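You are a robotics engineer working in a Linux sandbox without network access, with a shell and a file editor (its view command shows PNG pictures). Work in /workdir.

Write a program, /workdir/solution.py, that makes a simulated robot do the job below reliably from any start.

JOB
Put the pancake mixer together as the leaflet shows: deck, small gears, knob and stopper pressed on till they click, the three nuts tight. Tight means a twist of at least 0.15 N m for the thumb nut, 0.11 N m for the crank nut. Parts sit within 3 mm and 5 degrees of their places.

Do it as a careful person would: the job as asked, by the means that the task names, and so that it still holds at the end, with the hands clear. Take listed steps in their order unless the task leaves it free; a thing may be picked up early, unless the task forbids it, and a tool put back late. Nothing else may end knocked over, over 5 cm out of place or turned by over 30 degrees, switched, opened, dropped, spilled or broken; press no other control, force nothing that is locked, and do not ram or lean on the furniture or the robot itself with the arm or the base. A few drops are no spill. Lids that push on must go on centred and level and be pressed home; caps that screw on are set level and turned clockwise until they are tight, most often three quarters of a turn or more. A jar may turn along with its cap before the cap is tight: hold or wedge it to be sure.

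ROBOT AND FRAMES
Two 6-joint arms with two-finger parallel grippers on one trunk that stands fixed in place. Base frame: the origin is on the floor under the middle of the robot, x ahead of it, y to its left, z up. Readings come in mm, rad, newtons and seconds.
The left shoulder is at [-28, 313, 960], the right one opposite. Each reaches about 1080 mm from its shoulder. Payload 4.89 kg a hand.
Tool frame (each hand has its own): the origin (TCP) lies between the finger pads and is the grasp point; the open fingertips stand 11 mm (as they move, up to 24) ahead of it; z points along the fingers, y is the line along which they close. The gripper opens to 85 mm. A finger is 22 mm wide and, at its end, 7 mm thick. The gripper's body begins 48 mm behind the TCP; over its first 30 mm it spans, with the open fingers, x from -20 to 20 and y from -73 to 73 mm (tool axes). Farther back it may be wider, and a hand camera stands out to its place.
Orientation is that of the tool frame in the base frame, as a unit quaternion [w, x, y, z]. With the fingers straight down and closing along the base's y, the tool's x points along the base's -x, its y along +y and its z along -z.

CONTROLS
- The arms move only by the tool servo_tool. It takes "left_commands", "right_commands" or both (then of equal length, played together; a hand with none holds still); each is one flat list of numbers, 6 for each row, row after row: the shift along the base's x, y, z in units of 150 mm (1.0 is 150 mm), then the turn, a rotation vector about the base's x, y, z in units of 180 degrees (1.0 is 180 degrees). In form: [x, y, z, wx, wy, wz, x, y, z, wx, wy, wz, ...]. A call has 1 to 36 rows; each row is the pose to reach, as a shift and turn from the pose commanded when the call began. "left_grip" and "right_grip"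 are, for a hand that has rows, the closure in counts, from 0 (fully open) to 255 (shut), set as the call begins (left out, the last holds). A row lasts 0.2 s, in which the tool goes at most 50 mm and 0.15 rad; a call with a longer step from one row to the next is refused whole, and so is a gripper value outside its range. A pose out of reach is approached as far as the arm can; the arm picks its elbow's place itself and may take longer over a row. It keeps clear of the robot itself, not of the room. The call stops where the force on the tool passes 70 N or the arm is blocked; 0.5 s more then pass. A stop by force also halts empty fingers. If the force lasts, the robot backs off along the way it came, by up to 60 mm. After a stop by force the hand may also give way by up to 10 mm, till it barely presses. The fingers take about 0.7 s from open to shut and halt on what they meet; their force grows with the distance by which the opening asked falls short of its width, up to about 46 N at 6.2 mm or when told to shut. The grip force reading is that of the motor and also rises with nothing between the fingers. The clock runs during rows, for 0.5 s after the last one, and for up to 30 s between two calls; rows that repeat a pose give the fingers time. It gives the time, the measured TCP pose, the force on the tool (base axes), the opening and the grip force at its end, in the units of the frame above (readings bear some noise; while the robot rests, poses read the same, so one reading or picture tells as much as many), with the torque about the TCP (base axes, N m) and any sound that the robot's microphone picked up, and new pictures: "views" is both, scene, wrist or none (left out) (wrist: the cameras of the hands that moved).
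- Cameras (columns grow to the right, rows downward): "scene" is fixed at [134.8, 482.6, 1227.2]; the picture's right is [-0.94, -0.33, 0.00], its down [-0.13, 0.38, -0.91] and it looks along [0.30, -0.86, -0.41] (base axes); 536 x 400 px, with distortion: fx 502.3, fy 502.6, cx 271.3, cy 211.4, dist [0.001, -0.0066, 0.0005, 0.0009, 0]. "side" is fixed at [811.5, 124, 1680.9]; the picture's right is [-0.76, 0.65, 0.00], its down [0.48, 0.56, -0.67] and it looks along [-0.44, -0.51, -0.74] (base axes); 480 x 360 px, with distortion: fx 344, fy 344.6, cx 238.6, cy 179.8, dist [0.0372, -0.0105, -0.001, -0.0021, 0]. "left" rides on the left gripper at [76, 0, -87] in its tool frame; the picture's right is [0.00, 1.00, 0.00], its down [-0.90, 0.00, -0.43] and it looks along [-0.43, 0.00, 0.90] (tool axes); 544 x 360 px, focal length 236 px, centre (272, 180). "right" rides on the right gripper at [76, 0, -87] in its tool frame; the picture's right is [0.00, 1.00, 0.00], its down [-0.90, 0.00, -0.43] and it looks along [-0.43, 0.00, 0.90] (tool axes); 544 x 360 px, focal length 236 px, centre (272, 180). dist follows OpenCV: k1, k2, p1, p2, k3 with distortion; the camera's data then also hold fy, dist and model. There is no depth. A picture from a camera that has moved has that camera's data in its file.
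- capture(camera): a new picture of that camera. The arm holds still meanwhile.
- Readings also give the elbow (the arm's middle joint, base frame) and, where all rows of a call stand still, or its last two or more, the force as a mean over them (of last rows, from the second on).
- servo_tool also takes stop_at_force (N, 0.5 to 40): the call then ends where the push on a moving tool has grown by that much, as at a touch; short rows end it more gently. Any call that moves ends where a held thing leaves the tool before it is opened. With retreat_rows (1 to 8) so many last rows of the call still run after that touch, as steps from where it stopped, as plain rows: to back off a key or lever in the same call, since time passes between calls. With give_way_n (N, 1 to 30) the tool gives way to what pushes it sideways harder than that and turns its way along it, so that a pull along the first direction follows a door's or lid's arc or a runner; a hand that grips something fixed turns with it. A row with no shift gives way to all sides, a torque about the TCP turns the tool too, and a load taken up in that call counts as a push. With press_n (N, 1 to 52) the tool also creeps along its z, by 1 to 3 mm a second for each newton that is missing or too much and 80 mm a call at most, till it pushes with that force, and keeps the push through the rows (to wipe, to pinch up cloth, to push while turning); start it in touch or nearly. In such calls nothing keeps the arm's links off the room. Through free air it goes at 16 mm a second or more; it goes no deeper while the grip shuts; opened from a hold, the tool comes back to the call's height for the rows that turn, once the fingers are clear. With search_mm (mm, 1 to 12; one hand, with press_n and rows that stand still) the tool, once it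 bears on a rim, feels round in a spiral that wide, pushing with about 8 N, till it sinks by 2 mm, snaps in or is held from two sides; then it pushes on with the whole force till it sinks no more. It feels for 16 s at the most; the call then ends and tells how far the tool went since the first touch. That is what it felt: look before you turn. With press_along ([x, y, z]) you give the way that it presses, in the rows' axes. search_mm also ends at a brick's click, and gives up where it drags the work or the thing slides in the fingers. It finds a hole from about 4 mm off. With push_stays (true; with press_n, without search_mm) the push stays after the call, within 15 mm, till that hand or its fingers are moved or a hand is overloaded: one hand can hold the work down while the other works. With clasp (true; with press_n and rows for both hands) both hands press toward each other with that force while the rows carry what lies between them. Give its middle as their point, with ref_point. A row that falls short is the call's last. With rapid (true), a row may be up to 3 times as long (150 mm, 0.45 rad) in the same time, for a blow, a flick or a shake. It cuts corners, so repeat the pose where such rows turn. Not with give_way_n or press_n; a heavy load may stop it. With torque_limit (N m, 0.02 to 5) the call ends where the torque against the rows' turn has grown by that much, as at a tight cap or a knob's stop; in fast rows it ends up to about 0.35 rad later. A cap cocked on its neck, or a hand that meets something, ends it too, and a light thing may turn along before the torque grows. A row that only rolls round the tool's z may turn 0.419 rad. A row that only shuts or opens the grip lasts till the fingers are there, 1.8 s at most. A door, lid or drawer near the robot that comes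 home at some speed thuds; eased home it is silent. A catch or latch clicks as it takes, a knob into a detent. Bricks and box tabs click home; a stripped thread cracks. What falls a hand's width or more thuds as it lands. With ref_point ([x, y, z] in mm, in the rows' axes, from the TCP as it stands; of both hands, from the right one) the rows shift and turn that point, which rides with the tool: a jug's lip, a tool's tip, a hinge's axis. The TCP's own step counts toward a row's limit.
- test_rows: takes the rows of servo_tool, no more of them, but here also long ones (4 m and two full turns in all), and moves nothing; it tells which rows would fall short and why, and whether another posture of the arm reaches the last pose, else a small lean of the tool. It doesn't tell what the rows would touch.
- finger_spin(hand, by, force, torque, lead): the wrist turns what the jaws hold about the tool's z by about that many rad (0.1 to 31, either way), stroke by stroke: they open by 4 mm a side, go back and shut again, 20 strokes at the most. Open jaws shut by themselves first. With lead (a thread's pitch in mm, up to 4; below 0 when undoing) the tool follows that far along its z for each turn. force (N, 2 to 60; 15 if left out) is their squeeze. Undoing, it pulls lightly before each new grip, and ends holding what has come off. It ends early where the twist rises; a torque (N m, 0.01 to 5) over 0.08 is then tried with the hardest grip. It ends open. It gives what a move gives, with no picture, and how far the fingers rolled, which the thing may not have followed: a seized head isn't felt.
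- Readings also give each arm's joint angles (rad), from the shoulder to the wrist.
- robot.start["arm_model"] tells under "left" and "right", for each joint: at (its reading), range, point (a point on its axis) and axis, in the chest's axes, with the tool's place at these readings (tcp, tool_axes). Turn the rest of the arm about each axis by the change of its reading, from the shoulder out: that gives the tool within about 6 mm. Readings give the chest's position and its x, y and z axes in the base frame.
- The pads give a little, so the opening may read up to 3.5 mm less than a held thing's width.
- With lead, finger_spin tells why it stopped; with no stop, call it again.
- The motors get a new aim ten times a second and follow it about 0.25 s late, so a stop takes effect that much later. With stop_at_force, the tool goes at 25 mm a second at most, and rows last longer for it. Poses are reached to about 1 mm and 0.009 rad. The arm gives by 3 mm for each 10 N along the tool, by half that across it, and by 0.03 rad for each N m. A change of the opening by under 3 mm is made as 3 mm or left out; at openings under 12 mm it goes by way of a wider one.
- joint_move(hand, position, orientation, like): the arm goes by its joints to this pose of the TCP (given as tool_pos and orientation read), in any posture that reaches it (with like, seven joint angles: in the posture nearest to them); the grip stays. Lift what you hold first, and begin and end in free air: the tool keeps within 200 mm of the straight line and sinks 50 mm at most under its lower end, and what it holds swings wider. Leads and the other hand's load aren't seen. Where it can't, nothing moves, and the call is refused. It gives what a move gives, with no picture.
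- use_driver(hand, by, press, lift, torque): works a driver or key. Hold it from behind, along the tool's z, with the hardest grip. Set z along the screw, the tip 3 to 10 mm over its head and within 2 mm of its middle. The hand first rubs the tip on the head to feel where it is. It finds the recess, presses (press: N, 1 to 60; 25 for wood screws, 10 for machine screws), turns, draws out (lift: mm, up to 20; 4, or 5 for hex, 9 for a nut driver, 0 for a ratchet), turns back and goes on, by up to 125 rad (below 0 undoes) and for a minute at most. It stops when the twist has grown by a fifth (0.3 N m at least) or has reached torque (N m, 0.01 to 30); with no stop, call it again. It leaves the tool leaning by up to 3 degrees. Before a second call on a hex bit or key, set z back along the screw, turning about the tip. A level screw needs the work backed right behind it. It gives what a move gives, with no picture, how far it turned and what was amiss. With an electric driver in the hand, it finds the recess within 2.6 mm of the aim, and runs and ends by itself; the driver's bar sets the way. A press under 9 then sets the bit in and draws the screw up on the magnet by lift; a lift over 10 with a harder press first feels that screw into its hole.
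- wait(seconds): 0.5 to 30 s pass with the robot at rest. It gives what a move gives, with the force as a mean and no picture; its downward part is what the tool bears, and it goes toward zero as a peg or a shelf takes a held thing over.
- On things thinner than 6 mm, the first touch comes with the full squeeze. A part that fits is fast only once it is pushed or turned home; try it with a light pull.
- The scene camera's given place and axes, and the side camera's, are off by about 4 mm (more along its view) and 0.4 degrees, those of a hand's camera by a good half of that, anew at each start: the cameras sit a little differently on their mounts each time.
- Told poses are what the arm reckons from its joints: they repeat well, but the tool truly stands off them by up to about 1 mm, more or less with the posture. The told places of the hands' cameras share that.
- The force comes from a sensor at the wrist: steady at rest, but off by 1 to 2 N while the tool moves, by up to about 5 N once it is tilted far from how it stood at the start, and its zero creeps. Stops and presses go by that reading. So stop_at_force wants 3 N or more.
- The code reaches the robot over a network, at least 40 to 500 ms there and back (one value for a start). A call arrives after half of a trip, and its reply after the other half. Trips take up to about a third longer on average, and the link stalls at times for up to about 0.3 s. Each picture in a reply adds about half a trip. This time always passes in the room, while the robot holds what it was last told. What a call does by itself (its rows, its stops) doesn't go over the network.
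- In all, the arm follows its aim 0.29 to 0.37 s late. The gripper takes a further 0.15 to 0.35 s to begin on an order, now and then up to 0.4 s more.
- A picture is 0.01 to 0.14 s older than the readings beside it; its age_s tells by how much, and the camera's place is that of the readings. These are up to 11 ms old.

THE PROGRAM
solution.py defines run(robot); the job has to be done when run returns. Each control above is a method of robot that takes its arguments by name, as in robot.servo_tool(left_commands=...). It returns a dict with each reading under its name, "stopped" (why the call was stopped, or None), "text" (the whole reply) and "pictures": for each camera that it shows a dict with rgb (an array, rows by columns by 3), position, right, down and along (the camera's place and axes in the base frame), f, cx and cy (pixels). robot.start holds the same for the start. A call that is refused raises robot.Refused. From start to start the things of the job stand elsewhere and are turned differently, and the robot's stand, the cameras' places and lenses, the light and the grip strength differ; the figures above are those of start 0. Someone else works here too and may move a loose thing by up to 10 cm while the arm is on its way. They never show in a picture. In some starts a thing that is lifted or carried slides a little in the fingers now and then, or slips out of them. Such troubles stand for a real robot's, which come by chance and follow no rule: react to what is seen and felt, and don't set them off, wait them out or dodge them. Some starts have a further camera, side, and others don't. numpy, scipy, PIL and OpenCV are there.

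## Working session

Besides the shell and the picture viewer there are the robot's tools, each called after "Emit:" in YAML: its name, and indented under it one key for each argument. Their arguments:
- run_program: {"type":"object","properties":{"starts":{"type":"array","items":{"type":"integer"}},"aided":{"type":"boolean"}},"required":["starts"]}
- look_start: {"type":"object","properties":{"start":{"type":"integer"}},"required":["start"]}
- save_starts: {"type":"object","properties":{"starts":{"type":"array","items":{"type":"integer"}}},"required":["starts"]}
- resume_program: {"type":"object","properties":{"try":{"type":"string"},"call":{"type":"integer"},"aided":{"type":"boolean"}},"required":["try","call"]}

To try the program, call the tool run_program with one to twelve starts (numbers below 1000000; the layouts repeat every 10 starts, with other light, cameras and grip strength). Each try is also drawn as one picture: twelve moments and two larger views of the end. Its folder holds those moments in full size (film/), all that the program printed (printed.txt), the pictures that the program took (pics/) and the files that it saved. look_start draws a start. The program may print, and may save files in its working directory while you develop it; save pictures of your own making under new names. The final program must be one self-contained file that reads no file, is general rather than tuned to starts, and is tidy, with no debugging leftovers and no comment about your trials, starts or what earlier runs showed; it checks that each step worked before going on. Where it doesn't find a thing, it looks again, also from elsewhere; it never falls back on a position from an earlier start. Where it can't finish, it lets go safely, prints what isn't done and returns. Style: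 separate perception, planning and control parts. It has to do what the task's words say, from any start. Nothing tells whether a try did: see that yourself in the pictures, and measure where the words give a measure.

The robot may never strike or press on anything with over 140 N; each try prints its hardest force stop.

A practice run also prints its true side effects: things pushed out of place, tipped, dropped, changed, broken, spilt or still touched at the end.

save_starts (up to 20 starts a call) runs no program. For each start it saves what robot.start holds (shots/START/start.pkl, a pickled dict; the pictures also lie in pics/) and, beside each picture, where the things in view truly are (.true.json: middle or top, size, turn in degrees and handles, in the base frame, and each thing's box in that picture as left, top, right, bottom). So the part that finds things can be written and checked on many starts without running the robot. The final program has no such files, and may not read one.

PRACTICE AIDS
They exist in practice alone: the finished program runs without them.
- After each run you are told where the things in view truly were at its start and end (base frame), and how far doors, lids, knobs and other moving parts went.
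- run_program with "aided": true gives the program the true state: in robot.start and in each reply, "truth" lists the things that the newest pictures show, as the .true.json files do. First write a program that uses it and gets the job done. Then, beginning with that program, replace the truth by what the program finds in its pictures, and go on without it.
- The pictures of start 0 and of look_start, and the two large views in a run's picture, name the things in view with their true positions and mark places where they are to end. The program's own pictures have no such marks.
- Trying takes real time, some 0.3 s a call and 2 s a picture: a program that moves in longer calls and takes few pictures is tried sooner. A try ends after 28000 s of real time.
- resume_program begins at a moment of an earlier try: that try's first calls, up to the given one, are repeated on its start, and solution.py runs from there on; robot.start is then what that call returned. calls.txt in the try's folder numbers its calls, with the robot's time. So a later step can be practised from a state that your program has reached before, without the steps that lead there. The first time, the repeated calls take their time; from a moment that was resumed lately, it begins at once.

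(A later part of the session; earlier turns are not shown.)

Emit:
run_program:
  starts: [137,138,139,140,141]

```text
start 137: the program ran to its end; ended at 1478 s after 667 calls; force stops 0; side effects: none; picture: runs/034_start137/film.png
truly, at the start (base frame, mm): mixer bowl middle [412.0, -462.0, 792.0], turned 132.0 degrees; wire beater middle [482.0, -644.0, 802.0], turned 128.0 degrees; wire beater middle [565.0, -703.0, 802.0], turned 91.0 degrees; large gear wheel middle [315.0, -261.0, 774.0], turned -102.0 degrees; gear cover middle [375.0, -731.0, 767.0], turned -86.0 degrees; crank arm middle [477.0, -815.0, 763.0], turned -86.0 degrees; gear deck middle [499.0, -80.0, 785.0], turned 31.0 degrees; small gear middle [309.0, -192.0, 751.0], turned 0.0 degrees; small gear middle [421.0, -274.0, 755.0], turned 72.0 degrees; thumb nut middle [555.0, -799.0, 757.0], turned -133.0 degrees; thumb nut middle [436.0, -892.0, 757.0], turned -51.0 degrees; crank nut middle [338.0, -912.0, 754.0], turned -8.0 degrees; crank knob middle [462.0, -715.0, 764.0], turned 102.0 degrees; filler stopper middle [526.0, -270.0, 760.0], turned 162.0 degrees; plastic board middle [444.0, -166.0, 744.0], turned -93.0 degrees; plastic board middle [456.0, -766.0, 762.0], turned -86.0 degrees
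truly, at the end (base frame, mm): mixer bowl middle [410.0, -463.0, 792.0], turned 132.0 degrees; wire beater middle [431.0, -499.0, 815.0], turned 142.0 degrees; wire beater middle [390.0, -426.0, 815.0], turned 103.0 degrees; large gear wheel middle [410.0, -463.0, 875.0], turned -137.0 degrees; gear cover middle [411.0, -464.0, 868.0], turned -61.0 degrees; crank arm middle [433.0, -451.0, 902.0], turned 28.0 degrees; gear deck middle [410.0, -463.0, 874.0], turned -61.0 degrees; small gear middle [390.0, -426.0, 864.0], turned -76.0 degrees; small gear middle [431.0, -499.0, 864.0], turned 45.0 degrees; thumb nut middle [445.0, -524.0, 883.0], turned -87.0 degrees; thumb nut middle [376.0, -402.0, 883.0], turned 23.0 degrees; crank nut middle [410.0, -463.0, 909.0], turned 124.0 degrees; crank knob middle [459.0, -436.0, 914.0], turned 127.0 degrees; filler stopper middle [358.0, -493.0, 855.0], turned 137.0 degrees; leaflet middle [732.0, -493.0, 873.0], turned -81.0 degrees; plastic board middle [444.0, -166.0, 744.0], turned -93.0 degrees
The deck is in place.
The stopper is in place.
The beater is in place.
The beater is in place.
The small gear is in place.
The small gear is in place.
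The large gear is in place.
The cover is in place.
The thumb nut is in place.
The thumb nut is in place.
The crank arm is in place.
The crank nut is in place.
The knob is in place.
The mixer is put together.

start 138: the program ran to its end; ended at 1676 s after 648 calls; force stops 0; side effects: none; picture: runs/034_start138/film.png
truly, at the start (base frame, mm): mixer bowl middle [484.0, -484.0, 792.0], turned 97.0 degrees; wire beater middle [599.0, -692.0, 802.0], turned -97.0 degrees; wire beater middle [489.0, -844.0, 802.0], turned -86.0 degrees; large gear wheel middle [424.0, -290.0, 774.0], turned 160.0 degrees; gear cover middle [425.0, -733.0, 767.0], turned -97.0 degrees; crank arm middle [511.0, -913.0, 763.0], turned 167.0 degrees; gear deck middle [532.0, -111.0, 785.0], turned -159.0 degrees; small gear middle [496.0, -280.0, 755.0], turned 100.0 degrees; small gear middle [335.0, -142.0, 746.0], turned 38.0 degrees; thumb nut middle [512.0, -771.0, 757.0], turned 26.0 degrees; thumb nut middle [594.0, -895.0, 757.0], turned -169.0 degrees; crank nut middle [366.0, -891.0, 757.0], turned -163.0 degrees; crank knob middle [544.0, -822.0, 764.0], turned 25.0 degrees; filler stopper middle [593.0, -342.0, 756.0], turned -177.0 degrees; plastic board middle [483.0, -191.0, 744.0], turned -93.0 degrees; plastic board middle [498.0, -781.0, 762.0], turned -97.0 degrees
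truly, at the end (base frame, mm): mixer bowl middle [483.0, -482.0, 792.0], turned 98.0 degrees; wire beater middle [464.0, -445.0, 815.0], turned -86.0 degrees; wire beater middle [503.0, -519.0, 815.0], turned -59.0 degrees; large gear wheel middle [484.0, -482.0, 875.0], turned 124.0 degrees; gear cover middle [483.0, -482.0, 868.0], turned -63.0 degrees; crank arm middle [461.0, -494.0, 902.0], turned -152.0 degrees; gear deck middle [483.0, -482.0, 874.0], turned 117.0 degrees; small gear middle [464.0, -445.0, 864.0], turned 72.0 degrees; small gear middle [503.0, -519.0, 864.0], turned -33.0 degrees; thumb nut middle [451.0, -420.0, 883.0], turned 36.0 degrees; thumb nut middle [516.0, -544.0, 883.0], turned -155.0 degrees; crank nut middle [483.0, -482.0, 909.0], turned -74.0 degrees; crank knob middle [434.0, -508.0, 914.0], turned 37.0 degrees; filler stopper middle [537.0, -454.0, 855.0], turned -93.0 degrees; plastic board middle [498.0, -781.0, 762.0], turned -97.0 degrees; leaflet middle [800.0, -448.0, 873.0], turned -86.0 degrees
The deck is in place.
The stopper is in place.
The beater is in place.
The beater is in place.
The small gear is in place.
The small gear is in place.
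The large gear is in place.
The cover is in place.
The thumb nut is in place.
The thumb nut is in place.
The crank arm is in place.
The crank nut is in place.
The knob is in place.
The mixer is put together.

start 139: the program ran to its end; ended at 1964 s after 739 calls; force stops 0; side effects: none; picture: runs/034_start139/film.png
truly, at the start (base frame, mm): mixer bowl middle [726.0, -105.0, 792.0], turned -31.0 degrees; wire beater middle [948.0, -408.0, 802.0], turned -79.0 degrees; wire beater middle [995.0, -173.0, 793.0], turned 85.0 degrees; large gear wheel middle [704.0, 119.0, 769.0], turned 154.0 degrees; gear cover middle [813.0, -320.0, 767.0], turned 108.0 degrees; crank arm middle [1076.0, -327.0, 763.0], turned 124.0 degrees; gear deck middle [484.0, 211.0, 785.0], turned -149.0 degrees; small gear middle [348.0, 84.0, 751.0], turned -114.0 degrees; small gear middle [601.0, 16.0, 755.0], turned -124.0 degrees; thumb nut middle [937.0, -482.0, 757.0], turned -117.0 degrees; thumb nut middle [969.0, -287.0, 757.0], turned -14.0 degrees; crank nut middle [1017.0, -393.0, 757.0], turned -40.0 degrees; crank knob middle [901.0, -441.0, 764.0], turned 19.0 degrees; filler stopper middle [496.0, 16.0, 760.0], turned -166.0 degrees; plastic board middle [523.0, 98.0, 744.0], turned -45.0 degrees; leaflet middle [894.0, 136.0, 873.0], turned -46.0 degrees
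truly, at the end (base frame, mm): mixer bowl middle [727.0, -108.0, 792.0], turned -32.0 degrees; wire beater middle [765.0, -125.0, 815.0], turned -58.0 degrees; wire beater middle [689.0, -90.0, 815.0], turned 62.0 degrees; large gear wheel middle [727.0, -108.0, 875.0], turned 122.0 degrees; gear cover middle [727.0, -108.0, 868.0], turned 155.0 degrees; crank arm middle [717.0, -131.0, 902.0], turned -113.0 degrees; gear deck middle [727.0, -108.0, 874.0], turned 155.0 degrees; small gear middle [765.0, -125.0, 864.0], turned -160.0 degrees; small gear middle [689.0, -90.0, 864.0], turned -145.0 degrees; thumb nut middle [790.0, -137.0, 883.0], turned -116.0 degrees; thumb nut middle [664.0, -78.0, 883.0], turned -38.0 degrees; crank nut middle [727.0, -108.0, 909.0], turned 28.0 degrees; crank knob middle [705.0, -159.0, 914.0], turned 40.0 degrees; filler stopper middle [752.0, -53.0, 855.0], turned -176.0 degrees; plastic board middle [926.0, -305.0, 762.0], turned -45.0 degrees; leaflet middle [894.0, 136.0, 873.0], turned -46.0 degrees
The deck is in place.
The stopper is in place.
The beater is in place.
The beater is in place.
The small gear is in place.
The small gear is in place.
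The large gear is in place.
The cover is in place.
The thumb nut is in place.
The thumb nut is in place.
The crank arm is in place.
The crank nut is in place.
The knob is in place.
The mixer is put together.

start 140: the program ran to its end; ended at 1495 s after 700 calls; force stops 0; side effects: none; picture: runs/034_start140/film.png
truly, at the start (base frame, mm): mixer bowl middle [429.0, -407.0, 792.0], turned -101.0 degrees; wire beater middle [624.0, -718.0, 756.0], turned -82.0 degrees; wire beater middle [344.0, -844.0, 802.0], turned -84.0 degrees; large gear wheel middle [544.0, -244.0, 774.0], turned 21.0 degrees; gear cover middle [346.0, -622.0, 767.0], turned -135.0 degrees; crank arm middle [507.0, -861.0, 762.0], turned -92.0 degrees; gear deck middle [528.0, -71.0, 785.0], turned 63.0 degrees; small gear middle [342.0, -14.0, 755.0], turned -117.0 degrees; small gear middle [355.0, -129.0, 755.0], turned 115.0 degrees; thumb nut middle [417.0, -756.0, 757.0], turned 124.0 degrees; thumb nut middle [401.0, -820.0, 757.0], turned -27.0 degrees; crank nut middle [462.0, -591.0, 757.0], turned 17.0 degrees; crank knob middle [481.0, -749.0, 764.0], turned 135.0 degrees; filler stopper middle [461.0, -257.0, 760.0], turned -154.0 degrees; plastic board middle [438.0, -147.0, 744.0], turned -94.0 degrees; plastic board middle [439.0, -720.0, 762.0], turned -90.0 degrees
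truly, at the end (base frame, mm): mixer bowl middle [427.0, -409.0, 792.0], turned -101.0 degrees; wire beater middle [447.0, -372.0, 815.0], turned 142.0 degrees; large gear wheel middle [427.0, -409.0, 875.0], turned 29.0 degrees; gear cover middle [427.0, -408.0, 868.0], turned -118.0 degrees; crank arm middle [404.0, -397.0, 902.0], turned 153.0 degrees; gear deck middle [427.0, -409.0, 874.0], turned 62.0 degrees; small gear middle [407.0, -446.0, 864.0], turned 107.0 degrees; small gear middle [447.0, -372.0, 864.0], turned 2.0 degrees; thumb nut middle [460.0, -347.0, 883.0], turned 142.0 degrees; thumb nut middle [395.0, -471.0, 883.0], turned -29.0 degrees; crank nut middle [427.0, -409.0, 909.0], turned 34.0 degrees; crank knob middle [378.0, -384.0, 914.0], turned 168.0 degrees; filler stopper middle [480.0, -437.0, 855.0], turned -167.0 degrees; plastic board middle [438.0, -147.0, 744.0], turned -94.0 degrees; leaflet middle [700.0, -456.0, 873.0], turned -91.0 degrees; plastic board middle [439.0, -720.0, 762.0], turned -90.0 degrees
The deck is in place.
The stopper is in place.
The beater is in place.
The beater is in place.
The small gear is in place.
The small gear is in place.
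The large gear is in place.
The cover is in place.
The thumb nut is in place.
The thumb nut is in place.
The crank arm is in place.
The crank nut is in place.
The knob is in place.
The mixer is put together.

start 141: the program ran to its end; ended at 1664 s after 738 calls; force stops 0; side effects: none; picture: runs/034_start141/film.png
truly, at the start (base frame, mm): mixer bowl middle [467.0, -539.0, 792.0], turned 174.0 degrees; wire beater middle [336.0, -728.0, 802.0], turned -97.0 degrees; wire beater middle [529.0, -795.0, 802.0], turned -90.0 degrees; large gear wheel middle [322.0, -330.0, 774.0], turned -145.0 degrees; gear cover middle [356.0, -875.0, 767.0], turned -77.0 degrees; crank arm middle [508.0, -943.0, 763.0], turned -64.0 degrees; gear deck middle [510.0, -129.0, 785.0], turned 61.0 degrees; small gear middle [424.0, -298.0, 755.0], turned 149.0 degrees; small gear middle [356.0, -177.0, 755.0], turned -99.0 degrees; thumb nut middle [556.0, -704.0, 757.0], turned -6.0 degrees; thumb nut middle [382.0, -686.0, 757.0], turned 97.0 degrees; crank nut middle [573.0, -859.0, 753.0], turned 160.0 degrees; crank knob middle [588.0, -906.0, 752.0], turned -84.0 degrees; filler stopper middle [497.0, -279.0, 760.0], turned -133.0 degrees; plastic board middle [446.0, -232.0, 744.0], turned -99.0 degrees; leaflet middle [740.0, -531.0, 873.0], turned -89.0 degrees
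truly, at the end (base frame, mm): mixer bowl middle [467.0, -538.0, 792.0], turned 174.0 degrees; wire beater middle [486.0, -501.0, 815.0], turned -124.0 degrees; large gear wheel middle [467.0, -538.0, 875.0], turned 155.0 degrees; gear cover middle [467.0, -537.0, 868.0], turned -117.0 degrees; crank arm middle [444.0, -526.0, 902.0], turned 154.0 degrees; gear deck middle [467.0, -538.0, 874.0], turned 63.0 degrees; small gear middle [486.0, -501.0, 864.0], turned 63.0 degrees; small gear middle [448.0, -575.0, 864.0], turned 153.0 degrees; thumb nut middle [499.0, -475.0, 883.0], turned -63.0 degrees; thumb nut middle [435.0, -600.0, 883.0], turned 100.0 degrees; crank nut middle [467.0, -538.0, 909.0], turned -164.0 degrees; crank knob middle [417.0, -514.0, 914.0], turned -80.0 degrees; filler stopper middle [520.0, -565.0, 855.0], turned -160.0 degrees; leaflet middle [740.0, -531.0, 873.0], turned -89.0 degrees; plastic board middle [446.0, -232.0, 744.0], turned -99.0 degrees; plastic board middle [439.0, -820.0, 762.0], turned -90.0 degrees
The deck is in place.
The stopper is in place.
The beater is in place.
The beater is in place.
The small gear is in place.
The small gear is in place.
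The large gear is in place.
The cover is in place.
The thumb nut is in place.
The thumb nut is in place.
The crank arm is in place.
The crank nut is in place.
The knob is in place.
The mixer is put together.
```

```bash
cd /workdir && md5sum solution.py keep/solution_032.py && cmp solution.py keep/solution_032.py && python3 -m py_compile solution.py && echo OK && wc -l solution.py && grep -nE "open\(|pickle|truth|imwrite|\.save\(|np\.load" solution.py | head
```

```text
f2b1cf4187f1fdc5e6206e40324faa5d  solution.py
f2b1cf4187f1fdc5e6206e40324faa5d  keep/solution_032.py
OK
2583 solution.py
```

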